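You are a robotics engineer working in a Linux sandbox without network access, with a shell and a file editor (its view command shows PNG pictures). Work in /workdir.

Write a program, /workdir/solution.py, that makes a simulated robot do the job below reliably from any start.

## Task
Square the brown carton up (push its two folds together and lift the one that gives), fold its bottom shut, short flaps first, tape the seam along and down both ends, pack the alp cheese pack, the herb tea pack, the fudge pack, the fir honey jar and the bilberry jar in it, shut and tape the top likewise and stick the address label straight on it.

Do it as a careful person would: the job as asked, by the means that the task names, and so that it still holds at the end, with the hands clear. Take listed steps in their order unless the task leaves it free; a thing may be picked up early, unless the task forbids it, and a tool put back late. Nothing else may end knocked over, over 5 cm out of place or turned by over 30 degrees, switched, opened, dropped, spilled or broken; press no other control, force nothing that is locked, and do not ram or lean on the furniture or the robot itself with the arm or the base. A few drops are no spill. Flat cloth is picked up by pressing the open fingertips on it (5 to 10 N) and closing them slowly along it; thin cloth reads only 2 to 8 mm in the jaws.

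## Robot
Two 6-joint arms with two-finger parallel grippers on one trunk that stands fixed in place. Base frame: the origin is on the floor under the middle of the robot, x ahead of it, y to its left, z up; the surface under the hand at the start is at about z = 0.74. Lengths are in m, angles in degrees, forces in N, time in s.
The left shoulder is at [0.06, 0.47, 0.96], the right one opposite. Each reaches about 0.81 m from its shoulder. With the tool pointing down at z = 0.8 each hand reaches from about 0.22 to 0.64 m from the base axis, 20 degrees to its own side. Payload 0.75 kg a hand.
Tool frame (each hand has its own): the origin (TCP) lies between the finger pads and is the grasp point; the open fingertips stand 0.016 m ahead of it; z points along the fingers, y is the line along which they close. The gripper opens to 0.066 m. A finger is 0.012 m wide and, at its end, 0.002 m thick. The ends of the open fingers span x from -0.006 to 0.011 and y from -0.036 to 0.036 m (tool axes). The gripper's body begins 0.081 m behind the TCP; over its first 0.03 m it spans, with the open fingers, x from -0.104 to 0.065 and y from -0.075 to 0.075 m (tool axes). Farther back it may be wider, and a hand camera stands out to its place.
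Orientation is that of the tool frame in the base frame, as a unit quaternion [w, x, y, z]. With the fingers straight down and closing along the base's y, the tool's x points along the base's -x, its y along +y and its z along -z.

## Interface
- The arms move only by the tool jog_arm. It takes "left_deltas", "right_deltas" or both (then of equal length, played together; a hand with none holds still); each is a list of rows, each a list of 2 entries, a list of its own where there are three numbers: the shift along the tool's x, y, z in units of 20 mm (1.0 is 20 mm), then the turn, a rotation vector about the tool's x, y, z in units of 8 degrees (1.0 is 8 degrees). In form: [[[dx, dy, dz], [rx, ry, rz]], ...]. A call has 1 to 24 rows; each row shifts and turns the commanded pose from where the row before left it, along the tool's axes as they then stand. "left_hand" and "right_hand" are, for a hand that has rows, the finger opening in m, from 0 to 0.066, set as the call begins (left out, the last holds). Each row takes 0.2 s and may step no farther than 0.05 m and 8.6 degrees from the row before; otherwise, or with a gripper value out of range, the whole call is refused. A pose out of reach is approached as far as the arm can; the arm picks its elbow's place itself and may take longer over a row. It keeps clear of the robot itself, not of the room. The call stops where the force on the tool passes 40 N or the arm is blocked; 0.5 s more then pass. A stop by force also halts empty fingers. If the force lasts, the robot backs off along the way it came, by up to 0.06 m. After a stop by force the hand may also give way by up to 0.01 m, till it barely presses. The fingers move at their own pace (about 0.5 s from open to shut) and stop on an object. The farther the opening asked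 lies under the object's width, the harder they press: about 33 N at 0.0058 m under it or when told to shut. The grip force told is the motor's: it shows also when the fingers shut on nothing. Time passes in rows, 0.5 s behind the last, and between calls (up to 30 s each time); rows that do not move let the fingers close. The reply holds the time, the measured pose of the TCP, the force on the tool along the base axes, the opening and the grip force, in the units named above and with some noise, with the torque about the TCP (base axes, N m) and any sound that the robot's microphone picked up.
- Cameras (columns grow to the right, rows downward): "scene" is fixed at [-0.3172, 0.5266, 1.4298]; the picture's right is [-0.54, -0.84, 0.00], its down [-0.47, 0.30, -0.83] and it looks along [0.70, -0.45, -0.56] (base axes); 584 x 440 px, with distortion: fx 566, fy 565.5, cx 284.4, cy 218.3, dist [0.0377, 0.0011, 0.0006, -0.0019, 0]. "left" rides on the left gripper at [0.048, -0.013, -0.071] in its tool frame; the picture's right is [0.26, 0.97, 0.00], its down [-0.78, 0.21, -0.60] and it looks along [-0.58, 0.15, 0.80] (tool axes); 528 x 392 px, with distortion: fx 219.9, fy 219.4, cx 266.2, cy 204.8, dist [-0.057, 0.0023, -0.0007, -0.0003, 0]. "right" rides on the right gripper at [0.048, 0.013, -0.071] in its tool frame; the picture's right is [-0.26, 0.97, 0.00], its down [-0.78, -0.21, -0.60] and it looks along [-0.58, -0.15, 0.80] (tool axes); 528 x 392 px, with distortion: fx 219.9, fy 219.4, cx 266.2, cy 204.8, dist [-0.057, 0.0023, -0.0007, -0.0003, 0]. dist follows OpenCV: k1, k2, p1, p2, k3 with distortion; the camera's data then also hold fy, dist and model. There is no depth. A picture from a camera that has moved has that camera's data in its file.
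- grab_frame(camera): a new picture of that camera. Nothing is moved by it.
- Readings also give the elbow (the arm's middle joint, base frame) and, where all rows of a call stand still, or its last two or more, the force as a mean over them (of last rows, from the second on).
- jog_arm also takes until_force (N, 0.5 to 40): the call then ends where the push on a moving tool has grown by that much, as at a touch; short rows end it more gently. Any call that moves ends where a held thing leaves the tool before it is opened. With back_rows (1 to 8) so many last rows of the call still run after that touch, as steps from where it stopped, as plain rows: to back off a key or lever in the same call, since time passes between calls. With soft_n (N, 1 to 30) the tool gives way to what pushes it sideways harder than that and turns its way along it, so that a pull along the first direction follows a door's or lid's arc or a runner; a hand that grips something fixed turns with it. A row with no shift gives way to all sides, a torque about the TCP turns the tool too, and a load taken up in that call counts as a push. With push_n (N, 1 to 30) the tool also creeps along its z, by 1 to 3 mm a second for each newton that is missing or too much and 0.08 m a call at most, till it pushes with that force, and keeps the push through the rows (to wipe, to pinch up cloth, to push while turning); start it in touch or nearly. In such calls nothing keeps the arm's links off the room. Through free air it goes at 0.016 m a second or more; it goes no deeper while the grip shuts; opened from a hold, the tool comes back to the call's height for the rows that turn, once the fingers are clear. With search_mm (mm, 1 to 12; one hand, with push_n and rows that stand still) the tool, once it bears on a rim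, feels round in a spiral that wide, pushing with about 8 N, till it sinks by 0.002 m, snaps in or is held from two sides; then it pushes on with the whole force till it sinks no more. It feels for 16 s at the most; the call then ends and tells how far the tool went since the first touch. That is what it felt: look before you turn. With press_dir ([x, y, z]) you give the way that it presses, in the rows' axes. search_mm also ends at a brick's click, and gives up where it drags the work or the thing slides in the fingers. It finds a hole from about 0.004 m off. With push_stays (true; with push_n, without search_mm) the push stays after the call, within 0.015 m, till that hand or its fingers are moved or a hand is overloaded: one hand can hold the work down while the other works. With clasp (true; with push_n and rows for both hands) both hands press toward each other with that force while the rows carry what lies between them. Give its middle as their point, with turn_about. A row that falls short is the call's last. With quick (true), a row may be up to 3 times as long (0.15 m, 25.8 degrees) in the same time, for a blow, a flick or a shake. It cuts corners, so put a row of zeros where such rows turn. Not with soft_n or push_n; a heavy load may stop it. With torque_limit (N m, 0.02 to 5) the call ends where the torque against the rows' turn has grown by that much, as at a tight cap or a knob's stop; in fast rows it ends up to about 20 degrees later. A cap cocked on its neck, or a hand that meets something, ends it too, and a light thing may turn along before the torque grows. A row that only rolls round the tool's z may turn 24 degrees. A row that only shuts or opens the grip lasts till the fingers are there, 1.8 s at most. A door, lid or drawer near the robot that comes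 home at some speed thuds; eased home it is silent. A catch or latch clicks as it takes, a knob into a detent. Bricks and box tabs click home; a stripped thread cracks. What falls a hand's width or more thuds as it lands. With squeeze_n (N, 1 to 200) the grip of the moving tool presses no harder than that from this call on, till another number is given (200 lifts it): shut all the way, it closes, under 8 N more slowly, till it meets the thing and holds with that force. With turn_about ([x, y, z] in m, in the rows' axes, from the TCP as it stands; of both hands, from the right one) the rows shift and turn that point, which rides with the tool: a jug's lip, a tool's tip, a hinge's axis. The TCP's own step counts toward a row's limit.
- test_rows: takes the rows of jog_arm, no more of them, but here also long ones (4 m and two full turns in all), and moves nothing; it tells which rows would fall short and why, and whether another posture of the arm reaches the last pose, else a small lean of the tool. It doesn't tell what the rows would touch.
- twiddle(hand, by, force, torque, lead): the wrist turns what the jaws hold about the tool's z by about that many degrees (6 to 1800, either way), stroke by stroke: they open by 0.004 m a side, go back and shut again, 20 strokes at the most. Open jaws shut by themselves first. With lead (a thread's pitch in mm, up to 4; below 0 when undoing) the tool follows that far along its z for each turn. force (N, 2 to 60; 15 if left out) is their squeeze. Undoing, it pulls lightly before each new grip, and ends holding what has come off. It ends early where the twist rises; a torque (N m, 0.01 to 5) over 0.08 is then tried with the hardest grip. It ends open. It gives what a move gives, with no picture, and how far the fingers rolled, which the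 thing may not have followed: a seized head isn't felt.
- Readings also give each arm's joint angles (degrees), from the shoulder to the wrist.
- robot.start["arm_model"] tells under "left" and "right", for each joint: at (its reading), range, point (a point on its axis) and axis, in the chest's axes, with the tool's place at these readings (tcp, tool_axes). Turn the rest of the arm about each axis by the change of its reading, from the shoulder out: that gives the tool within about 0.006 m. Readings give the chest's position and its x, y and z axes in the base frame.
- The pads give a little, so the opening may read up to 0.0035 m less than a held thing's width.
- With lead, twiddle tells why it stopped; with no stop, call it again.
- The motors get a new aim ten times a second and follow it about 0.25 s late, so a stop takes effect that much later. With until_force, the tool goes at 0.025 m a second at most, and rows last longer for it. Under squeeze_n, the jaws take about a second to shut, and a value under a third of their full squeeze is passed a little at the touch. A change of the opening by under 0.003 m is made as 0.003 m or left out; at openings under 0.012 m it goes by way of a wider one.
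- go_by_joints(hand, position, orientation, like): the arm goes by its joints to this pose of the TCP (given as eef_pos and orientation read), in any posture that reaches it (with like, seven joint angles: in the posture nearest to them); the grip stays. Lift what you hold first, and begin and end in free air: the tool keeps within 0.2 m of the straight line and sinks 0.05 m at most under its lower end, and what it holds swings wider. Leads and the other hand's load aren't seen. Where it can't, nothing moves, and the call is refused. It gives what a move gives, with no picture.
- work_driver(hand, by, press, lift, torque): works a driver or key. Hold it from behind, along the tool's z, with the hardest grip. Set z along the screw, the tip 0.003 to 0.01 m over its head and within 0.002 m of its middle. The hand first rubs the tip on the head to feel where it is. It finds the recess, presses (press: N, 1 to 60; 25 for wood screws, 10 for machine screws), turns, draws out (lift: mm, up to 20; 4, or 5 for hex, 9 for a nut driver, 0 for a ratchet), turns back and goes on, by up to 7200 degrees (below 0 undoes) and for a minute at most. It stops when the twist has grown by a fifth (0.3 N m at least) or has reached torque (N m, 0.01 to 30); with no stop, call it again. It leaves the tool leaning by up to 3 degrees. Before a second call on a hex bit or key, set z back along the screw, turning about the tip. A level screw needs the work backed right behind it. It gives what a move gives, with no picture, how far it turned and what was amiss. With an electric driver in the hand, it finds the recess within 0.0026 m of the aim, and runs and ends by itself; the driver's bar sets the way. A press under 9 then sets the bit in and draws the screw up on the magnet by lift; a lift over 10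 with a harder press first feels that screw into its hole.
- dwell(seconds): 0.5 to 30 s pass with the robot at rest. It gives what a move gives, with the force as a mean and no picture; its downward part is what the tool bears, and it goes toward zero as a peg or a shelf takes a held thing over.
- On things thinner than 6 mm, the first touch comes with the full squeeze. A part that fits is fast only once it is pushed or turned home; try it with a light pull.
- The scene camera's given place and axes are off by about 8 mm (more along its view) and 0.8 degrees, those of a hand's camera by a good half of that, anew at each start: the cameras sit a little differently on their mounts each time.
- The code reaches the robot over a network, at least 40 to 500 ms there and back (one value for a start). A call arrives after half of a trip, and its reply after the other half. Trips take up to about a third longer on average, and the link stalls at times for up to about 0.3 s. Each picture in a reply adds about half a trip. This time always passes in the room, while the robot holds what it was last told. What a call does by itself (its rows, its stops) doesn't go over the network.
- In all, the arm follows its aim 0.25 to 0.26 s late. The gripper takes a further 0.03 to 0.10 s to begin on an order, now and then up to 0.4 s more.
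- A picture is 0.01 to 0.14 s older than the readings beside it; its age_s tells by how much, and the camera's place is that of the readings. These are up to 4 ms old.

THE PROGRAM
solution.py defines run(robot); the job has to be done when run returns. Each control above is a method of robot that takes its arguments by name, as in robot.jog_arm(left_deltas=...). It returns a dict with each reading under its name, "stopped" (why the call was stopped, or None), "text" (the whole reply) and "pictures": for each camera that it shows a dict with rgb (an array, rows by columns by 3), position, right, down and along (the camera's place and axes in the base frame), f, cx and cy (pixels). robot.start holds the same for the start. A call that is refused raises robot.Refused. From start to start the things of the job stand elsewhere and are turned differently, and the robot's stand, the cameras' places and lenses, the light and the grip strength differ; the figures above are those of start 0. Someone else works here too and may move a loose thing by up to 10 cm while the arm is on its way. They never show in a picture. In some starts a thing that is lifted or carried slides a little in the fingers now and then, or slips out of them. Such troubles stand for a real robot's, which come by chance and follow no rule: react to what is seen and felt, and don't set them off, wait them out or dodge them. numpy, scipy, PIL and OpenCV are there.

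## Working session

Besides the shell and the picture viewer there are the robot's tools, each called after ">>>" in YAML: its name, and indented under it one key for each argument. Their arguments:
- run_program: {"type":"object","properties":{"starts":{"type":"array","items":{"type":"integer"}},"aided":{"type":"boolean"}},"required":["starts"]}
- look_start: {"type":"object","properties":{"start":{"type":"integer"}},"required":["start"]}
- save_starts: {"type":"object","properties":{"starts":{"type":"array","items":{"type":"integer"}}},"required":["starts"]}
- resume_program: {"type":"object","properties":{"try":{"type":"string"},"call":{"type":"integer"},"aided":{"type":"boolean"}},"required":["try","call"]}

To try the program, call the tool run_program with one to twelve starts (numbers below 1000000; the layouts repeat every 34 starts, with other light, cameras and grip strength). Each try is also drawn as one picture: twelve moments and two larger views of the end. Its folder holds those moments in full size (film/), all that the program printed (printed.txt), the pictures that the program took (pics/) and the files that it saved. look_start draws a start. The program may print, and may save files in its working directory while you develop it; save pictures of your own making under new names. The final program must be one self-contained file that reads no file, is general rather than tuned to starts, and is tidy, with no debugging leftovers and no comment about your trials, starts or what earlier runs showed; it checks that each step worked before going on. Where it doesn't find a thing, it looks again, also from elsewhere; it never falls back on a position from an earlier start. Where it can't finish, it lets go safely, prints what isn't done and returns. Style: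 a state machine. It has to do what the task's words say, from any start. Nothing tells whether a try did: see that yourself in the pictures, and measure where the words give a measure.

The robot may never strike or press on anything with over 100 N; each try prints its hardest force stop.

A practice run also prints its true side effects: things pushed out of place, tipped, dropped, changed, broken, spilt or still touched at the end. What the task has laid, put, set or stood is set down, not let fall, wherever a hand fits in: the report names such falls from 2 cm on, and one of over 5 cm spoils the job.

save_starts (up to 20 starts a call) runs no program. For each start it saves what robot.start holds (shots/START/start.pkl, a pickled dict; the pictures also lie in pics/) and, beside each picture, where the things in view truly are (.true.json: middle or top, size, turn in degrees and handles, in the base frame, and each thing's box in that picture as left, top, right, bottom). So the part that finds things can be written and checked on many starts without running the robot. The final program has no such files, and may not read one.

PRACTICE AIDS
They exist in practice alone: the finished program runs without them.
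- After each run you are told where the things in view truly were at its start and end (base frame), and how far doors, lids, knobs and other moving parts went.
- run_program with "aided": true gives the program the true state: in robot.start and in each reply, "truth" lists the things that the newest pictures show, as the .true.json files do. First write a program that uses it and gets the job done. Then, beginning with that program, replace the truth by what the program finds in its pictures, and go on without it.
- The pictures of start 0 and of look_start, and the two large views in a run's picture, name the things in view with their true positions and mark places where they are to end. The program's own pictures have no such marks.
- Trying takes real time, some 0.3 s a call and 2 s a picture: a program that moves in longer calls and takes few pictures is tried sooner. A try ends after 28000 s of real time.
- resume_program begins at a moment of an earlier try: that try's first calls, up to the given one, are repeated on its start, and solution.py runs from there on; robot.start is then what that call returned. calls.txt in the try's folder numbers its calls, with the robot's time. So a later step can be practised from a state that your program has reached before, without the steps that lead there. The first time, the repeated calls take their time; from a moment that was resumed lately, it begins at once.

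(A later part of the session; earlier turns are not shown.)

```bash
cd /workdir; cat src/p3_things.py src/p4_cell.py
```

```text
# ---------------------------------------------------------------- the things

HALF_LENGTH, HALF_WIDTH, FLAP, BOARD = 0.12175, 0.08675, 0.086, 0.0035
HINGES = vec(0.052, 0.056, 0.052, 0.056)        # from the middle of the walls: end, side, end, side
END, SIDE, TOP = HALF_LENGTH + BOARD / 2, HALF_WIDTH + BOARD / 2, HINGES[1] + BOARD     # the outside, once it is shut


def panels(starts, ends, upper, lower):
    """The outer faces of four walls, anticlockwise round z, then of their upper and their lower flaps."""
    along = ends - starts
    outward = np.cross(unit(along), Z)
    faces = [(starts + BOARD / 2 * outward - HINGES[:, None] * Z, along, 2 * HINGES[:, None] * Z)]
    for up, angles in (Z, upper[:, None]), (-Z, lower[:, None]):
        normal = cos(angles) * outward + sin(angles) * up
        faces.append((starts + 0.003 * unit(along) + HINGES[:, None] * up + BOARD / 2 * normal,
                      along - 0.006 * unit(along), FLAP * (cos(angles) * up - sin(angles) * outward)))
    return np.concatenate([np.stack(face, 1) for face in faces])


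@dataclass
class Carton:
    """The opened carton. Its frame lies in the middle of the walls, with x along the seam and z out of one end.

    The flaps at that end, folded in by the angles in upper, are those at +x, +y, -x and -y.
    """
    frame: np.ndarray
    shear: float = 90.0
    upper: np.ndarray = field(default_factory=lambda: np.zeros(4))
    lower: np.ndarray = field(default_factory=lambda: np.zeros(4))

    @property
    def corners(self):
        return vec((1,), (1,), (-1,), (-1,)) * HALF_LENGTH * X + vec((-1,), (1,), (1,), (-1,)) * HALF_WIDTH * heading(self.shear)

    @property
    def shape(self):
        return placed(self.frame, panels(self.corners, np.roll(self.corners, -1, 0), self.upper, self.lower))

    @property
    def blocks(self):
        half = vec(HALF_LENGTH + HALF_WIDTH * abs(cos(self.shear)), HALF_WIDTH, HINGES[1]) + BOARD / 2
        return [Block(self.frame, half)] + self.panel_blocks[4:]

    @property
    def panel_blocks(self):
        return [Block(pose(corner + (a + b) / 2, axes_from(np.cross(a, b), b)),
                      vec(np.linalg.norm(a), np.linalg.norm(b), BOARD) / 2) for corner, a, b in self.shape]

    def outward(self, flap):
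        return self.frame[:3, :3] @ heading(90 * flap)

    def normal(self, flap, angle):
        """Straight out of the outer face of one of the upper flaps, when that is folded by an angle."""
        return cos(angle) * self.outward(flap) + sin(angle) * self.frame[:3, 2]

    def on_flap(self, flap, angle, radius, along=0.0, off=0.0):
        """A point over a flap's middle plane: radius from its crease, along the crease (x or y) and off the plane."""
        hinge = heading(90 * flap) * (HALF_LENGTH, HALF_WIDTH, 0) + HINGES[flap] * Z + along * (X if flap % 2 else Y)
        return carry(self.frame, hinge) + radius * self.normal(flap, angle + 90) + off * self.normal(flap, angle)

    def sought(self, views):
        """The carton shifted and turned to where its outline best shows in some views."""
        patch = vec(*itertools.product(*[np.arange(-2, 3) * 0.016] * 2, [0]))
        best, most = self, -np.inf
        for x, y, turn in itertools.product((-0.08, 0, 0.08), (-0.08, 0, 0.08), range(-40, 41, 8)):
            frame = pose(self.frame[:3, 3] + (x, y, 0), spin(Z, turn) @ self.frame[:3, :3])
            scores = outline_score(views, "card", replace(self, frame=frame).shape, patch)
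            if scores.max() > most:
                best, most = replace(self, frame=shifted(frame, patch[scores.argmax()])), scores.max()
        return best

    def flap_angle(self, views, flap, angles):
        """The least of some angles at which the pictures show a sharp edge along the rim of an upper flap."""
        scores = []
        for angle in angles:
            shape = replace(self, upper=np.where(np.arange(4) == flap, angle, self.upper)).shape
            marks = faces, places, _ = rim_marks(shape, 0.006)
            marks = [part[(faces == 4 + flap) & (places[:, 2] > 0.3)] for part in marks]
            steps = np.concatenate([brightness_steps(view, shape, marks) for view in views])
            scores.append(np.minimum(steps / 0.2, 1).sum() / (len(steps) + 15))
        return angles[np.argmax(np.array(scores) >= 0.9 * max(scores))]

    def found(self, views, hiders, shift, turn, shear, flaps):
        """The carton as it shows in some views, given how far each of its measures may be off, and the fit."""
        def model(values):
            rise = self.frame[2, 1] * HALF_WIDTH * (sin(self.shear + values[3]) - sin(self.shear))
            frame = pose(self.frame[:3, 3] + (*values[:2], rise), spin(Z, values[2]) @ self.frame[:3, :3])
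            return Carton(frame, self.shear + values[3], self.upper + values[4:], self.lower)

        spread = np.maximum(np.r_[shift, shift, turn, shear, np.zeros(4) + flaps], 1e-4)
        result = fit(views, lambda values: model(values).shape, "card", np.zeros(8), spread,
                     max(2 * shift, 0.02), 0.008, hiders, creases=True)
        return model(result.values), result


# The carton's axes when it lies with its bottom toward the robot.
LYING = np.column_stack([-Y, Z, -X])
FOLD = 0.205                # from the middle of the flat carton to either fold
FLAT = placed(pose(axes=LYING), panels(
    vec((0.035, 0.0022, 0), (0.205, 0.0123, 0), (-0.035, 0.0118, 0), (-0.205, 0.0018, 0)),
    vec((0.205, 0.0082, 0), (-0.035, 0.0123, 0), (-0.205, 0.0058, 0), (0.035, 0.0018, 0)), np.zeros(4), np.zeros(4)))


def lying(place, shear):
    return on_table(*place) @ pose((BOARD / 2 + HALF_WIDTH * sin(shear)) * Z, LYING)


def calibrate(views, cameras, guess):
    """Finds the flat carton, and with it the errors of the arms' readings and of the cameras' places."""
    def share(camera, values):
        first = 3 + 12 * cameras.index(camera)
        return values[first:first + 6], values[first + 6:first + 12]

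    spread = [0.03, 0.03, 5]
    for camera in cameras:
        spread += [3] * 6 + [0.003] * 3 + [0.4] * 3 if camera.arm else [1e-3] * 6 + [0.006] * 3 + [0.6] * 3
    result = fit(views, lambda values: placed(on_table(*values[:3]), FLAT), "card",
                 np.r_[guess, np.zeros(12 * len(cameras))], spread, reach=0.06,
                 place=lambda view, values: view.frame(*share(view.camera, values)))
    for camera in cameras:
        offsets, camera.correction = share(camera, result.values)
        if camera.arm:
            camera.arm.offsets = offsets
    return result



@dataclass(eq=False)
class Thing:
    """Something that stands on the table: how it looks, how big it is and where it was last seen."""
    name: str
    colour: str
    face: np.ndarray        # the level part of it that has this colour
    shape: np.ndarray
    low: np.ndarray         # two corners of a cuboid round it
    high: np.ndarray
    yaws: range
    outline: str = "anything"
    parts: tuple = ()       # smaller cuboids that fit it better
    place: np.ndarray = None

    @property
    def frame(self):
        return on_table(*self.place)

    @property
    def block(self):
        return Block.spanning(self.low, self.high, self.frame)

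    @property
    def blocks(self):
        return [Block.spanning(low, high, self.frame) for low, high in self.parts] or [self.block]

    def moved(self, move):
        """Its place after a shift, and a turn about its middle."""
        middle = (self.low + self.high) / 2
        return self.place + move + (spin(Z, self.place[2]) - spin(Z, self.place[2] + move[2])) @ middle

    def find(self, views, region, hiders=()):
        """Looks for the thing over some cells of the grid and keeps its place. Tells whether it was found."""
        best = 0.35
        for _ in range(3):
            *guess, score = spot(views, self.colour, self.outline, self.face, self.yaws, 0.015, region)
            if score < 0.15 or best > 0.55:
                break
            result = fit(views, lambda values: placed(on_table(*values), self.shape), self.outline, guess,
                         (0.015, 0.015, 15 if len(self.yaws) > 1 else 1e-3), 0.012, 0.005, hiders)
            if result.support > best:
                best, self.place, self.last = result.support, result.values, (score, result.support)
            region = region & ~near(vec(*guess), 0.04)
        return best > 0.35


def pack(name, colour, length, width, height):
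    low, high = vec(-length / 2, -width / 2, 0), vec(length / 2, width / 2, height)
    return Thing(name, colour, plate(low, high), cuboid(low, high), low, high, range(-90, 90, 10))


def jar(name, colour):
    return Thing(name, colour, disc(0, 0, 0.049, 0.025), cylinder(0.0255, 0.004, 0.049),
                 vec(-0.026, -0.026, 0), vec(0.026, 0.026, 0.049), range(1))


def goods():
    return [pack("herb tea pack", "green", 0.09, 0.05, 0.045), pack("alp cheese pack", "yellow", 0.085, 0.052, 0.042),
            pack("fudge pack", "red", 0.08, 0.048, 0.032), jar("fir honey jar", "yellow"), jar("bilberry jar", "white")]


# The tape gun's frame has its origin on the side plate at the nose, z along the roller and x from the handle to the nose.
ROLL, ROLLER, ROLLER_RADIUS = vec(-0.112, 0.061, 0), vec(-0.006, 0.001, 0.029), 0.012
GUN = np.concatenate([
    cuboid((-0.294, 0.0235, 0.012), (-0.165, 0.0445, 0.046)),
    placed(pose(ROLL), cylinder(0.0545, 0.004, 0.054)), placed(pose(ROLL), disc(0, 0, 0.004, 0.0545)),
    placed(pose(ROLLER), cylinder(ROLLER_RADIUS, -0.026, 0.027)), disc(*ROLLER[:2], 0.002, ROLLER_RADIUS),
    [((-0.06, 0.075, 0.005), (0.043, -0.08, 0), (0, 0, 0.048)),                 # the tape on its way to the roller
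     ((-0.186, 0.075, 0.002), (0.106, 0, 0), (0, -0.058, 0)),                   # the side plate
     ((-0.003, 0.01, 0.002), (-0.077, 0.065, 0), (-0.1, 0, 0)),
     ((-0.186, 0.017, 0.002), (0.18, -0.02, 0), (0, 0.013, 0))]])
GUN_PARTS = (((-0.296, 0.022, 0), (-0.165, 0.047, 0.047)), ((-0.167, 0.01, 0), (-0.057, 0.095, 0.058)),
             ((-0.146, 0.005, 0), (-0.078, 0.116, 0.058)), ((-0.08, -0.015, 0), (0.015, 0.045, 0.058)))


def tape_gun():
    face = np.concatenate([plate((-0.294, 0.023), (-0.165, 0.045, 0.05)), disc(*ROLL[:2], 0.05, 0.048)])
    return Thing("tape gun", "red", face, GUN, vec(-0.296, -0.015, 0), vec(0.015, 0.117, 0.058), range(-60, 61, 4),
                 parts=GUN_PARTS)


# The label's frame has x along the label, from its free end toward the feeder's back.
FEEDER = 0.075
LABEL = plate((-0.057, -0.038), (0.057, 0.038, 0))


def address_label():
    face = placed(pose(FEEDER * Z), LABEL)
    return Thing("address label", "white", face, face, vec(-0.035, -0.062, 0), vec(0.087, 0.062, FEEDER),
                 range(-60, 61, 6), "white")


def near(point, radius):
    """The cells of the grid round a point."""
    return np.linalg.norm(GRID[..., :2] - point[:2], axis=-1) < radius


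def table_edge(views):
    """How far ahead the table begins."""
    table = plan_view(views, "table", TABLE)[:, np.abs(GRID[0, :, 1]) < 0.55] > 0.5
    return np.percentile(GRID[np.argmax(table[:, table.any(0)], 0), 0, 0], 25)


def leaflet_block(views, beyond):
    """The room that the leaflet takes up at the back of the table, found from the white along its foot."""
    white = (plan_view(views, "white", TABLE + 0.005) > 0.5) & (GRID[..., 0] > beyond) & (np.abs(GRID[..., 1]) < 0.45)
    cells = GRID[cv2.morphologyEx(white.astype(np.uint8), cv2.MORPH_OPEN, np.ones((1, 17))) > 0]
    foot = cells[:, 0].min() if len(cells) else GRID[-1, 0, 0]
    return Block.spanning((0, -0.36, -0.1), (0.2, 0.36, 0.31), pose((foot - 0.01, 0, TABLE), spin(Y, 22)))


# ---------------------------------------------------------------- the workplace

# Joint angles from which either hand's camera looks over its half of the table.
SURVEY = vec((90, 14, 128, -104, 63, -80), (81, -3, 118, -69, 50, -117), (73, 2, 128, -50, 52, 11),
             (70, 0, 114, -16, 56, 21), (15, 0, 106, 6, 97, 0), (11, 2, 107, -22, 80, -89),
             (25, 38, 62, 15, 105, -79), (38, 29, 54, 31, 87, 115), (14, 25, 84, 57, 78, 101),
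             (8, 25, 107, 83, 65, 94), (0, 19, 83, 33, 86, 72))
UNSEEN = [Block.spanning((-1, -1, 0), (1, 1, 0.85)), Block.spanning((0.57, -0.35, 0), (1, 0.35, 0.95)),
          Block.spanning((0.63, -0.35, 0), (1, 0.35, 1.07))]
RESTING = vec(15, -15, 110, 0, 85, 15)


class Cell:
    """The robot and what it knows about the things on its table."""

    def __init__(self, robot):
        self.robot = robot
        self.body = Body(robot)
        self.left, self.right = self.arms = self.body.arms
        self.cameras = {name: Camera(name, arm) for name, arm in
                        (("left", self.left), ("right", self.right), ("scene", None))}
        self.goods, self.gun, self.label = goods(), tape_gun(), address_label()
        self.loose = []             # the things that stand on the table
        self.fixed = UNSEEN
        self.edge = self.flat = self.carton = None
        self.held = None            # the tape gun's frame in that of the right hand, while that holds it

    def blocks(self, *but, carton=True):
        """What the arms have to keep clear of."""
        things = [block for thing in self.loose if thing not in but for block in thing.blocks]
        if carton and self.carton:
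            things += self.carton.blocks
        elif carton and self.flat is not None:
            things.append(Block.spanning((-0.142, -0.205, 0), (0.142, 0.205, 0.013), on_table(*self.flat)))
        return self.fixed + things

    def hiders(self, *but):
        shapes = [placed(thing.frame, cuboid(thing.low, thing.high) if thing is self.label else thing.shape)
                  for thing in self.loose if thing not in but]
        if self.held is not None and self.gun not in but:
            shapes.append(placed(self.right.where @ self.held, GUN))
        return np.concatenate(shapes) if shapes else ()

    def travel(self, goals, gaps=None):
        self.body.travel(goals, self.blocks(), gaps)

    def snap(self, *names):
        gaps = [self.body.opening(arm) for arm in self.arms]
        return [View(self.cameras[name], self.robot.grab_frame(camera=name)["pictures"][name], self.arms, gaps)
                for name in names]

    def rate(self, arm, ways, blocks, gap=None, touching=True, other=None):
        """For ways (lists of tool poses): a cost that grows as reach or room run short, and their joint angles."""
        ways = np.asarray(ways)
        q, margins = arm.joints(ways.reshape(-1, 4, 4))
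        q, margins = q.reshape(len(ways), -1, 6), margins.reshape(len(ways), -1).min(1)
        swing = np.abs(np.diff(q, axis=1, prepend=q[:, :1])).max((1, 2))
        fine = (margins > 0) & (swing < 60)
        room = np.full(len(ways), -1.0)
        if fine.any():
            room[fine] = arm.clearance(q[fine].reshape(-1, 6), blocks, other, gap, touching).reshape(fine.sum(), -1).min(1)
        costs = np.maximum(1 - margins / 12, 0) ** 2 + 2 * np.maximum(1 - room / 0.016, 0) ** 2
        return np.where(fine & (room > -0.004), costs, np.inf), q

    def ranked(self, arm, way, options, blocks, dislike=lambda *option: 0, **conditions):
        """The options for which the arm can follow way(*option), the easiest first: cost, option, joint angles."""
        options = list(options)
        costs, q = self.rate(arm, [way(*option) for option in options], blocks, **conditions)
        costs += [dislike(*option) for option in options] + 0.3 * np.linalg.norm((q[:, 0] - arm.aim) * JOINT_LEVER, axis=1)
        if not np.isfinite(costs.min()):
            raise Trouble(f"the {arm.name} arm has no way to get there")
        return [(costs[k], options[k], q[k]) for k in np.argsort(costs) if np.isfinite(costs[k])]

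    def choose(self, *arguments, **conditions):
        return self.ranked(*arguments, **conditions)[0][1]

    def choose_pair(self, lefts, rights, gap, dislike):
        """Of the ranked options of both arms, the easiest two with which they keep clear of each other."""
        pairs = sorted(((a[0] + b[0] + dislike(a[1], b[1]), a, b) for a in lefts[:60] for b in rights[:60]),
                       key=lambda pair: pair[0])
        best, least = None, np.inf
        for cost, left, right in pairs:
            if cost > least:
                break
            apart = self.left.apart(left[2], self.right.balls(right[2], gap), gap).min()
            cost += 3 * max(1 - apart / 0.03, 0) ** 2
            if apart > 0.005 and cost < least:
                best, least = {self.left: left[1], self.right: right[1]}, cost
        if not best:
            raise Trouble("the hands would be in each other's way")
        say(best.values(), round(least, 2))
        return best

    def vantage(self, arm, point, distance, azimuths, elevations=(40, 50, 60), other=None):
        """A tool pose from which the hand's camera sees a point, clear of its own fingers."""
        eye, sight = vec(0.048, 0.013 * arm.mirror, -0.071), axes_from(vec(-0.25, -0.065 * arm.mirror, 0.97), Y)

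        def way(toward, elevation, roll, farther):
            ray = -cos(elevation) * heading(toward) - sin(elevation) * Z
            axes = axes_from(ray, heading(toward + 90)) @ spin(Z, roll) @ sight.T
            return [pose(point - distance * farther * ray - axes @ eye, axes)]

        options = itertools.product(azimuths, elevations, range(0, 360, 45), (1, 1.2))
        return way(*self.choose(arm, way, options, self.blocks(), lambda *option: option[3] / 2,
                                gap=OPEN, touching=False, other=other))[0]

    def look(self, point, distance, azimuths, **options):
        """Pictures of a point from the scene camera and from the hands given, each from one of its azimuths."""
        goals, other = {}, None
        for arm in self.arms:
            if arm not in azimuths:
                other = arm.balls(arm.aim)
        for arm, choices in azimuths.items():
            goals[arm] = self.vantage(arm, point, distance, choices, other=other, **options)
            other = arm.balls(arm.joints(goals[arm])[0], OPEN)
        self.travel(goals, {arm: OPEN for arm in goals})
        return self.snap(*(arm.name for arm in goals), "scene")

    def look_round(self, point, distance=0.33):
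        sides = {self.left: range(60, 141, 20), self.right: range(-140, -59, 20)}
        return self.look(point, distance, {arm: sides[arm] for arm in self.arms if not len(arm.load)})

    def survey(self):
        """Looks over the whole table, learns the errors of arms and cameras, and finds everything."""
        views = []
        for k, q in enumerate(SURVEY):
            self.travel({arm: q for arm in self.arms}, {arm: OPEN for arm in self.arms})
            views += self.snap("left", "right", *["scene"] * (k == 5))
        for camera in self.cameras.values():
            balance(camera, views)
        *guess, score = spot(views, "card", "card", FLAT, range(-50, 51, 5), 0.03)
        result = calibrate(views, list(self.cameras.values()), guess)
        if score < 0.3 or result.support < 0.4:
            raise Trouble("the flat carton was not found")
        for arm in self.arms:
            arm.aim = arm.read + arm.offsets
        self.flat, self.edge = result.values[:3], table_edge(views)
        leaflet = leaflet_block(views, self.flat[0] + 0.1)
        self.loose = []
        for thing in self.goods + [self.gun, self.label]:
            free = (GRID[..., 0] > self.edge) & (leaflet.distance(GRID + TABLE * Z) > 0.01)
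            for block in self.blocks()[len(self.fixed):]:
                free &= block.distance(GRID + (TABLE + 0.005) * Z) > 0.012
            side = np.sign(GRID[..., 1] - self.flat[1]) == (-1 if thing is self.gun or thing is self.label else 1)
            if not (thing.find(views, free & side) or thing.find(views, free)):
                raise Trouble(f"the {thing.name} was not found")
            self.loose.append(thing)
        self.fixed = [leaflet]

    def find_lying(self):
        """Finds the carton as it lies on one of its walls, flat or opened by any angle."""
        centre = self.carton.frame[:3, 3] if self.carton else on_table(*self.flat)[:3, 3]
        views, best = self.look_round(centre, 0.36), 0.42
        for shear in ([self.carton.shear] if self.carton else []) + [0, 20, 45, 70]:
            if shear:
                guess = Carton(lying((*centre[:2], self.flat[2]), shear), shear).sought(views)
                carton, result = guess.found(views, self.hiders(), 0.015, 6, 8, 1)
                carton, result = carton.found(views, self.hiders(), 0.008, 3, 4, 1)
                middle = carry(carton.frame, (FOLD - 0.12 - HALF_WIDTH * cos(carton.shear)) * X)
                flat = vec(*middle[:2], azimuth(-carton.frame[:3, 2]))
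            else:
                *guess, _ = spot(views, "card", "card", FLAT, self.flat[2] + np.arange(-40, 41, 5), 0.03, near(centre, 0.25))
                result = fit(views, lambda values: placed(on_table(*values), FLAT), "card", guess, (0.02, 0.02, 5), 0.025,
                             hiders=self.hiders())
                carton, flat = None, result.values
                say('flat', flat, round(result.support, 2))
            if result.support > best:
                best, self.carton, self.flat = result.support, carton, flat
            if best > 0.6:
                break
        if best == 0.42:
            raise Trouble("the carton was not found")

    def find_carton(self, views, shift=0.015, turn=6, shear=3, flaps=3):
        """Brings what is known of the opened carton up to date, given how far it may be off."""
        fits = [self.carton.found(views, self.hiders(), shift, turn, shear, flaps)]
        for wide in True, False:
            carton, result = max(fits, key=lambda pair: pair[1].support)
            if result.support < 0.65:
                fits.append((self.carton.sought(views) if wide else carton).found(views, self.hiders(), 0.015, 6, shear, flaps))
        carton, result = max(fits, key=lambda pair: pair[1].support)
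        if result.support < 0.42:
            raise Trouble("the carton does not show where it should be")
        self.carton = carton

    def inspect(self, shift=0.012, flaps=6, search=()):
        """Looks at the standing carton from both sides. The short flaps are sought among the angles in search."""
        views = self.look_round(self.carton.frame[:3, 3] + 0.04 * Z)
        self.find_carton(views, shift, 400 * shift, 4, flaps)
        if len(search):
            self.carton.upper[::2] = [self.carton.flap_angle(views, flap, search) for flap in (0, 2)]
            say('short flaps', self.carton.upper)
        return views

    def confirm(self, name, shape, colour, *but):
        """Checks, from where the hands are, that a thing still is where it was seen."""
        result = fit(self.snap("left", "right", "scene"), lambda values: placed(pose((*values, 0)), shape), colour,
                     (0, 0), (0.003, 0.003), 0.012, hiders=self.hiders(*but))
        say('confirm', name, result.values, round(result.support, 2), result.marks)
        if result.marks > 20 and result.support < 0.3:
            raise Trouble(f"the {name} has been moved")

    def find_thing(self, thing, distance=0.22, arm=None):
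        """Takes a close look at a thing, and a wider one if it has been moved."""
        arm = arm or (self.left if thing.place[1] > 0 else self.right)
        for radius, farther in (0.02, 1), (0.14, 1.5), (0.3, 1.7):
            centre = thing.block.frame[:3, 3]
            toward = azimuth(arm.shoulder - centre)
            views = self.look(centre, distance * farther, {arm: toward + vec(-40, 0, 40)}, elevations=(65, 80))
            if farther > 1:
                views += self.look(centre, distance * farther, {arm: toward + vec(-100, 100)})
            region = near(thing.place, radius) & (GRID[..., 0] > self.edge)
            for other in self.loose:
                if other is not thing and other.colour == thing.colour:
                    region &= other.block.distance(GRID + (TABLE + 0.01) * Z) > 0
            if thing.find(views[:1] if farther == 1 else views, region, self.hiders(thing)):
                return self.find_thing(thing, distance, arm) if farther > 1 else None
        raise Trouble(f"the {thing.name} was not found")

    def confirm_carton(self):
        self.confirm("carton", self.carton.shape if self.carton else placed(on_table(*self.flat), FLAT), "card")

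    def confirm_thing(self, thing):
        self.confirm(thing.name, placed(thing.frame, thing.shape), thing.outline, thing)

    def approach(self, goals, gaps, backs, check=None, step=0.015):
        """Travels to points short of the goals by the given shifts, makes a last check, then goes straight in."""
        self.travel({arm: shifted(goal, backs[arm]) for arm, goal in goals.items()}, gaps)
        if check:
            check()
        self.body.trim(*goals, tolerance=0.003)
        self.body.move(goals, step=step)
```

```bash
cd /workdir; cat src/p5_setup.py
```

```text
# ---------------------------------------------------------------- setting the carton up

PLATE = 0.18                # how far the robot's base plate reaches over the table
STANDING, SITTING = HINGES[1] + FLAP, 0.058     # the height of the carton's middle, on open flaps and on shut ones
SEAM_AZIMUTH = 145
BOTTOM_PLACE, TOP_PLACE = vec(0.355, -0.06), vec(0.35, 0)
ROLLS = (0, 180)


def left_fold(flat, shear):
    """Where the left fold is pushed to as the walls rise, which keeps the right one within reach."""
    return FOLD - np.interp(shear, (54, 64, 84), (0, 0.25, 1)) * np.clip(flat[1, 3] + 0.095, 0, 0.095)


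def left_at_fold(flat, shear, fold, along, lean, swing, roll):
    """The shut hand's fingertips push the left fold, and the wall just above it once that is steep."""
    axes = leaning(np.interp(shear, (30, 70), (lean, 42)), 90 + swing) @ spin(Z, roll)
    up = np.interp(shear, (42, 54, 74), (0, 0.007, 0.012))
    return flat @ at_tip(vec(along, fold + 0.002 + 0.4 * up - up * cos(shear), up), axes)


def right_at_fold(flat, shear, fold, along, swing, late_swing, roll):
    """The open hand's outer finger bears on the right fold, in the notch that opens between its two walls."""
    axes = leaning(np.interp(shear, (20, 75), (15, 38)), np.interp(shear, (30, 90), (swing, late_swing)) - 90)
    edge = vec(along, fold - 0.24 - 0.17 * cos(shear), 0.004 + 0.17 * sin(shear))
    return flat @ at_tip(edge + OPEN / 2 * axes[:, 1] * np.sign(axes[2, 1]), axes @ spin(Z, roll))


def fold_ways(flat):
    """For either hand: its way while the carton is squared as a function of its options, those, and its opening."""
    stages = [(shear, left_fold(flat, shear)) for shear in (2, 30, 54, 64, 84, 110, 137)]
    return [(lambda *option: [left_at_fold(flat, *stage, *option) for stage in [(2, FOLD + 0.008)] + stages[:-2]],
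             list(itertools.product((0, -0.025, 0.025), (35, 26, 18), (0, -20, 20), ROLLS)), 0),
            (lambda *option: [right_at_fold(flat, *stage, *option) for stage in [(0, FOLD - 0.008)] + stages],
             list(itertools.product((0, -0.018, 0.018), (0, -15, 15, -28), (0, -20), ROLLS)), OPEN)]


def outline(low, high, frame):
    """Points round the foot of a cuboid."""
    sides = np.linspace(vec(*low[:2]), vec(*high[:2]), 15)
    points = [(x, y) for x in sides[:, 0] for y in sides[[0, -1], 1]] + [(x, y) for x in sides[[0, -1], 0] for y in sides[:, 1]]
    return carry(frame, np.c_[points, np.full(len(points), 0.005)])


def flat_outline(place):
    return outline((-STANDING, -FOLD), (STANDING, FOLD), on_table(*place))


def room(points, blocks):
    return min(block.distance(points).min() for block in blocks)


def effort(move):
    """The trouble of moving a thing over the table."""
    return 0.5 * move.any() + 8 * np.linalg.norm(move * (1, 1, 0.003))


def gun_grip(place, roll=180):
    return on_table(*place) @ pose((-0.196, 0.0345, 0.025), spin(Z, roll) @ DOWN)


class SetUp(Cell):
    """The steps that turn the flat carton into a box that stands with its bottom up."""

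    gun_home = None         # where the tape gun is to be put back

    def squaring_cost(self, arm, place, blocks):
        way, options, gap = fold_ways(on_table(*place))[self.arms.index(arm)]
        return self.rate(arm, [way(*option) for option in options], blocks, gap=gap)[0].min()

    def squaring_place(self):
        """The nearest place for the flat carton at which it can be squared, once the tape gun is out of the way."""
        raised = vec(*itertools.product((-STANDING, STANDING), (-0.19, 0.23), (0.09,)))
        blocks, but_gun = self.blocks(carton=False), self.blocks(self.gun, carton=False)
        moves = vec(*itertools.product(np.arange(-6, 15, 2) / 100, np.arange(-4, 5) / 100, range(-32, 33, 8)))
        best, least, wanted = self.flat, np.inf, min(room(flat_outline(self.flat), blocks) - 0.002, 0.004)
        for move in sorted(moves, key=effort):
            place = self.flat + move
            corners = carry(on_table(*place), raised)
            if effort(move) > least:
                break
            if (corners[:, 0].min() > PLATE + 0.012 and place[0] > self.edge + 0.06 and abs(place[2]) < 32
                    and room(corners, self.fixed) > 0.005
                    and all(room(flat_outline(self.flat + share * move), but_gun) > wanted for share in (1, 0.5))):
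                cost = (effort(move) + 30 * max(wanted - room(flat_outline(place), blocks), 0)
                        + sum(self.squaring_cost(arm, place, but_gun) for arm in self.arms))
                if cost < least:
                    best, least = place, cost
        return best

    def gun_place(self, flat):
        """The nearest place for the tape gun at which it leaves room to square the carton."""
        others = self.blocks(self.gun)
        moves = vec(*itertools.product(np.arange(-8, 9, 2) / 100, np.arange(-8, 1) / 100, range(-24, 25, 8)))
        free = self.squaring_cost(self.right, flat, self.blocks(self.gun, carton=False))
        best, least = self.gun.place, np.inf
        for move in sorted(moves, key=effort):
            if effort(move) > least:
                break
            gun = replace(self.gun, place=self.gun.moved(move))
            foot = placed(gun.frame, GUN)[:, 0] * (1, 1, 0) + (TABLE + 0.005) * Z
            if move.any() and (room(np.vstack([foot, carry(gun.frame, [0.015 * X])]), others) < 0.012
                               or foot[:, 0].min() < max(PLATE + 0.01, self.edge - 0.03)
                               or room(flat_outline(flat), gun.blocks) < 0.01):
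                continue
            cost = effort(move) + self.squaring_cost(self.right, flat, gun.blocks + others[:-1]) - free
            if cost < least and self.in_reach(gun.place):
                best, least = gun.place, cost
        return best

    def in_reach(self, gun_place):
        """Whether the wrist turns far enough to take the tape gun there as it is held for taping."""
        q, margin = self.right.joints(gun_grip(gun_place))
        return margin > 3 and q[5] < 0

    def take_gun(self, roll):
        gun = self.gun
        self.find_thing(gun, 0.26, self.right)
        self.approach({self.right: gun_grip(gun.place, roll)}, {self.right: 0.055}, {self.right: 0.09 * Z},
                      lambda: self.confirm_thing(gun))
        self.body.grip(self.right, 0)
        if not 0.013 < self.body.opening(self.right) < 0.027:
            raise Trouble("the tape gun's handle is not in the hand")

    def leave_gun(self):
        self.body.grip(self.right, 0.055)
        self.body.move({self.right: shifted(self.right.target, 0.09 * Z)})

    def drag_flat(self, place):
        """Presses the open fingertips on the flat carton and draws it to a place."""
        starts, ends = {}, {}
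        for arm in self.arms:
            def way(along, across, roll):
                hand = at_tip(vec(along, -across * arm.mirror, 0.017), spin(Z, roll) @ DOWN)
                return [on_table(*at) @ hand for at in (self.flat, place + 0.12 * (place - self.flat))]

            options = itertools.product((0.02, -0.03, -0.09), (0.11, 0.15), (0, -60 * arm.mirror))
            starts[arm], ends[arm] = way(*self.choose(arm, way, options, self.blocks(carton=False),
                                                      lambda along, *_: 3 * abs(along), gap=0.04))
        self.approach(starts, {arm: 0.04 for arm in self.arms}, {arm: 0.05 * Z for arm in self.arms}, self.confirm_carton)
        gone = self.body.feel({arm: -Z for arm in self.arms}, 0.02)
        self.body.stay(*self.arms, push={arm: -10 * Z for arm in self.arms})
        self.body.move({arm: shifted(ends[arm], gone[arm]) for arm in self.arms}, step=0.006, turn=1.5)
        self.body.move({arm: shifted(arm.where, 0.05 * Z) for arm in self.arms}, push={arm: 0 * Z for arm in self.arms})
        self.flat = place

    def make_room(self):
        """Shifts the tape gun and the flat carton where they would be in the way of squaring."""
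        if self.gun_home is None:
            self.gun_home = next((place for place in (self.gun.moved(vec(0, 0, -turn)) for turn in range(0, 25, 2))
                                  if self.in_reach(place)), self.gun.place)
        place = self.squaring_place()
        aside = self.gun_place(place)
        if (aside != self.gun.place).any():
            self.take_gun(0)
            self.body.move({self.right: gun_grip(aside, 0)}, step=0.008, turn=2.5)
            self.gun.place = aside
            self.leave_gun()
            self.find_thing(self.gun, 0.26, self.right)
        for _ in range(2):
            if np.any(np.abs(place - self.flat) > (0.009, 0.009, 4)):
                self.drag_flat(place)
                self.find_lying()

    def square(self):
        """Pushes the folds together and lifts the right one till the walls stand, then sets their creases."""
        body, left, right = self.body, self.left, self.right
        self.find_lying()
        opened = self.carton.shear if self.carton else 2
        if opened > 72:
            return
        flat, blocks, options = on_table(*self.flat), self.blocks(carton=False), {}
        for arm, (way, choices, gap) in zip(self.arms, fold_ways(flat)):
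            liked = np.r_[options.get(left, choices[0])[0], choices[0][1:3]]
            options[arm] = self.choose(arm, way, choices, blocks,
                                       lambda *option: np.abs(option[:3] - liked) @ (12, 0.01, 0.005), gap=gap)
        inward = {arm: arm.mirror * flat[:3, 1] for arm in self.arms}
        errors = {arm: 0 * Z for arm in self.arms}
        say(options.values())

        def hands(shear, out=0.0, up=(0, 0)):
            fold = FOLD + left_fold(flat, shear) - left_fold(flat, opened)
            return {arm: shifted(way(flat, shear, fold, *options[arm]), errors[arm] - out * inward[arm] + lift * Z)
                    for arm, way, lift in zip(self.arms, (left_at_fold, right_at_fold), up)}

        def squeeze(force, shear=0):
            return {left: (force + 2 * (shear > 54)) * inward[left] - 2 * Z,
                    right: force * (cos(0.41 * shear) * inward[right] - sin(0.41 * shear) * Z)}

        def touch(higher):
            body.move(hands(opened, 0.008, (0, higher)), step=0.004, rest=2, push=squeeze(0))
            body.trim(right)
            body.move(hands(opened, 0, (0, higher)), rows=4, rest=2, push=squeeze(7 if opened < 15 else 3, opened))
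            ahead = {arm: (arm.where - arm.target)[:3, 3] @ inward[arm] for arm in self.arms}
            say('ahead', *ahead.values(), right.tip)
            if sum(ahead.values()) > 0.01:
                return False
            for arm in self.arms:
                errors[arm] += np.clip(ahead[arm], -0.008, 0.008) * inward[arm]
            return True

        def gives(higher):
            if not touch(higher):
                return False
            body.move(hands(opened, 0, (0, higher + 0.01)), step=0.004, push=squeeze(9))
            body.stay(left, right, rows=2, rest=2, push=squeeze(14))
            for shear, force in (15, 12), (30, 8):
                body.move(hands(shear), step=0.012, rest=2, push=squeeze(force, shear))
            lag = sum((arm.target - arm.where)[:3, 3] @ inward[arm] for arm in self.arms)
            say('lag', round(lag, 4), wall())
            if lag < -0.014:
                raise Trouble("a finger slipped off its fold")
            if lag > 0.007:
                body.move(hands(opened), step=0.012, push=squeeze(5))
                body.move(hands(opened, 0.008), rows=3, push=squeeze(0))
            return lag <= 0.007

        starts = hands(opened, 0.008, (0.003, -0.007 if opened == 2 else 0))
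        self.approach(starts, {left: 0, right: OPEN}, {arm: -0.07 * starts[arm][:3, 2] for arm in self.arms},
                      self.confirm_carton, 0.012)
        if opened == 2:
            for arm, gone in body.feel({left: -Z, right: -Z}, 0.016).items():
                errors[arm] += gone + 0.003 * Z
            say('table', *errors.values())
            if max(errors[left][2], errors[right][2]) > 0.0055:
                raise Trouble("a finger came down on the carton")
        if opened >= 15:
            touch(0)
        elif not any(gives(higher) for higher in (-0.002, -0.005, 0, -0.003)):
            raise Trouble("the folds do not give")
        for shear, force in (42, 6), (54, 4), (64, 4), (74, 3), (84, 3):
            if shear > opened:
                body.move(hands(shear), step=0.012, rest=0, push=squeeze(force, shear))
        body.stay(left, right, rows=3, push={left: 0 * Z, right: inward[right] - 6 * Z})
        body.move({left: shifted(left.target, 0.05 * Z - 0.03 * inward[left])})
        centre = carry(flat, (FOLD - 0.12 + left_fold(flat, 90) - left_fold(flat, opened)) * Y)
        self.carton = Carton(lying((*centre[:2], self.flat[2]), 90))
        self.travel({left: RESTING})
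        self.bend_walls(lambda shear: hands(shear)[right], 84, 137, 24)

    def bend_walls(self, hand, start, extreme, hold):
        """Leads the top corner on past square and keeps it there for some rows, while the creases take a set."""
        self.body.move({self.right: [hand(shear) for shear in np.linspace(start, extreme, 5)[1:]]}, step=0.012,
                       rest=hold, push={self.right: -6 * Z})
        back = [shifted(hand(90 + share * (extreme - 90)), up * Z)
                for share, up in ((0.68, 0.001), (0.35, 0.003), (0.05, 0.012), (-0.15, 0.04))]
        self.body.move({self.right: back}, step=0.015, push={self.right: 0 * Z})

    def true_up(self):
        """Bends the walls again, one way or the other, till they stand square by themselves."""
        right = self.right
        for hold in 40, 80, 0:
            self.find_lying()
            opened, flat = self.carton.shear if self.carton else 0, on_table(*self.flat)
            if opened < 72:
                return "square"
            if abs(opened - 92) < (3.5 if hold else 6):
                return
            if not hold:
                raise Trouble("the walls do not stay square")
            extreme = 137 if opened < 90 else 50

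            def hand(shear, *option):
                return right_at_fold(flat, shear, FOLD + 0.008, *option) @ pose(-0.003 * Z)

            option = self.choose(right, lambda *option: [hand(shear, *option) for shear in np.linspace(opened, extreme, 4)],
                                 fold_ways(flat)[1][1], self.blocks(carton=False), lambda along, *_: 20 * abs(along), gap=OPEN)
            self.travel({self.left: RESTING})
            self.approach({right: shifted(hand(opened, *option), 0.005 * Z)}, {right: OPEN}, {right: 0.04 * Z}, self.confirm_carton)
            self.body.move({right: hand(opened, *option)}, rows=4, push={right: -6 * Z})
            self.bend_walls(lambda shear: hand(shear, *option), opened, extreme, hold)
            self.carton.shear = 90

    def work_place(self, wanted):
        """Where the carton is to stand: near the point wanted, and clear of everything else."""
        blocks = self.blocks(carton=False) + replace(self.gun, place=self.gun_home).blocks

        def cost(place):
            foot = outline((-HALF_LENGTH, -HALF_WIDTH), (HALF_LENGTH, HALF_WIDTH), on_table(*place))
            return (np.linalg.norm((place[:2] - wanted) * (1.5, 1)) + 3 * max(0.035 - room(foot, blocks), 0)
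                    + 9 * max(self.edge + 0.085 - place[0], 0))

        return min(vec(*itertools.product(np.arange(34, 44) / 100, np.arange(-9, 11) / 100, [SEAM_AZIMUTH])), key=cost)

    def carry_carton(self, frames):
        """Takes the carton by its flap at +y, leads it through some frames and sets it down in the last of them."""
        body, left = self.body, self.left

        def way(slant, along, roll):
            grip = pose((along, HALF_WIDTH, HINGES[1] + 0.072), spin(Y, slant) @ axes_from(-Z, Y) @ spin(Z, roll))
            return [frames[0] @ grip @ pose(-0.05 * Z)] + [frame @ grip for frame in frames]

        self.travel({self.right: RESTING})
        options = itertools.product(range(-48, 49, 12), (0,), ROLLS)
        poses = way(*self.choose(left, way, options, self.blocks(carton=False), lambda slant, *_: abs(slant) / 100,
                                 gap=0.04, other=self.right.balls(RESTING)))
        self.approach({left: poses[1]}, {left: 0.04}, {left: (poses[0] - poses[1])[:3, 3]}, self.confirm_carton)
        body.grip(left, 0)
        if not 0.0005 < body.opening(left) < 0.006:
            raise Trouble("the flap is not in the hand")
        body.move({left: poses[2:4]}, step=0.015, turn=4, rest=0, push={left: 1.5 * Z})
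        body.move({left: poses[4:-1]}, step=0.015, turn=4, rest=3)
        body.move({left: shifted(poses[-1], 0.003 * Z)}, step=0.006, rest=2, push={left: 0 * Z})
        body.grip(left, 0.03)
        body.move({left: shifted(left.target @ pose(-0.06 * Z), 0.02 * Z)}, step=0.015)

    def stand_up(self):
        """Takes the lying carton by its uppermost bottom flap and stands it on its other end."""
        start, goal = self.carton.frame, self.work_place(BOTTOM_PLACE)
        yaw = azimuth(-start[:3, 2])
        stages = [(0, 0, 0, 0), (15, 0.1, 0, 0.01), (28, 0.2, 0.07, 0.02), (40, 0.3, 0.15, 0.03), (53, 0.42, 0.3, 0.04),
                  (65, 0.55, 0.45, 0.05), (85, 0.8, 0.8, 0.045), (90, 1, 1, 0.035), (90, 1, 1, 0)]
        self.carry_carton([pose((*(start[:2, 3] + moved * (goal[:2] - start[:2, 3])),
                                 TABLE + lift + STANDING * sin(pitch) + (HALF_WIDTH + BOARD / 2) * cos(pitch)),
                                spin(Z, yaw + turned * (goal[2] - 90 - yaw)) @ spin(Y, pitch) @ LYING)
                           for pitch, moved, turned, lift in stages])
        self.carton = Carton(on_table(*goal) @ pose(STANDING * Z), self.carton.shear)
```

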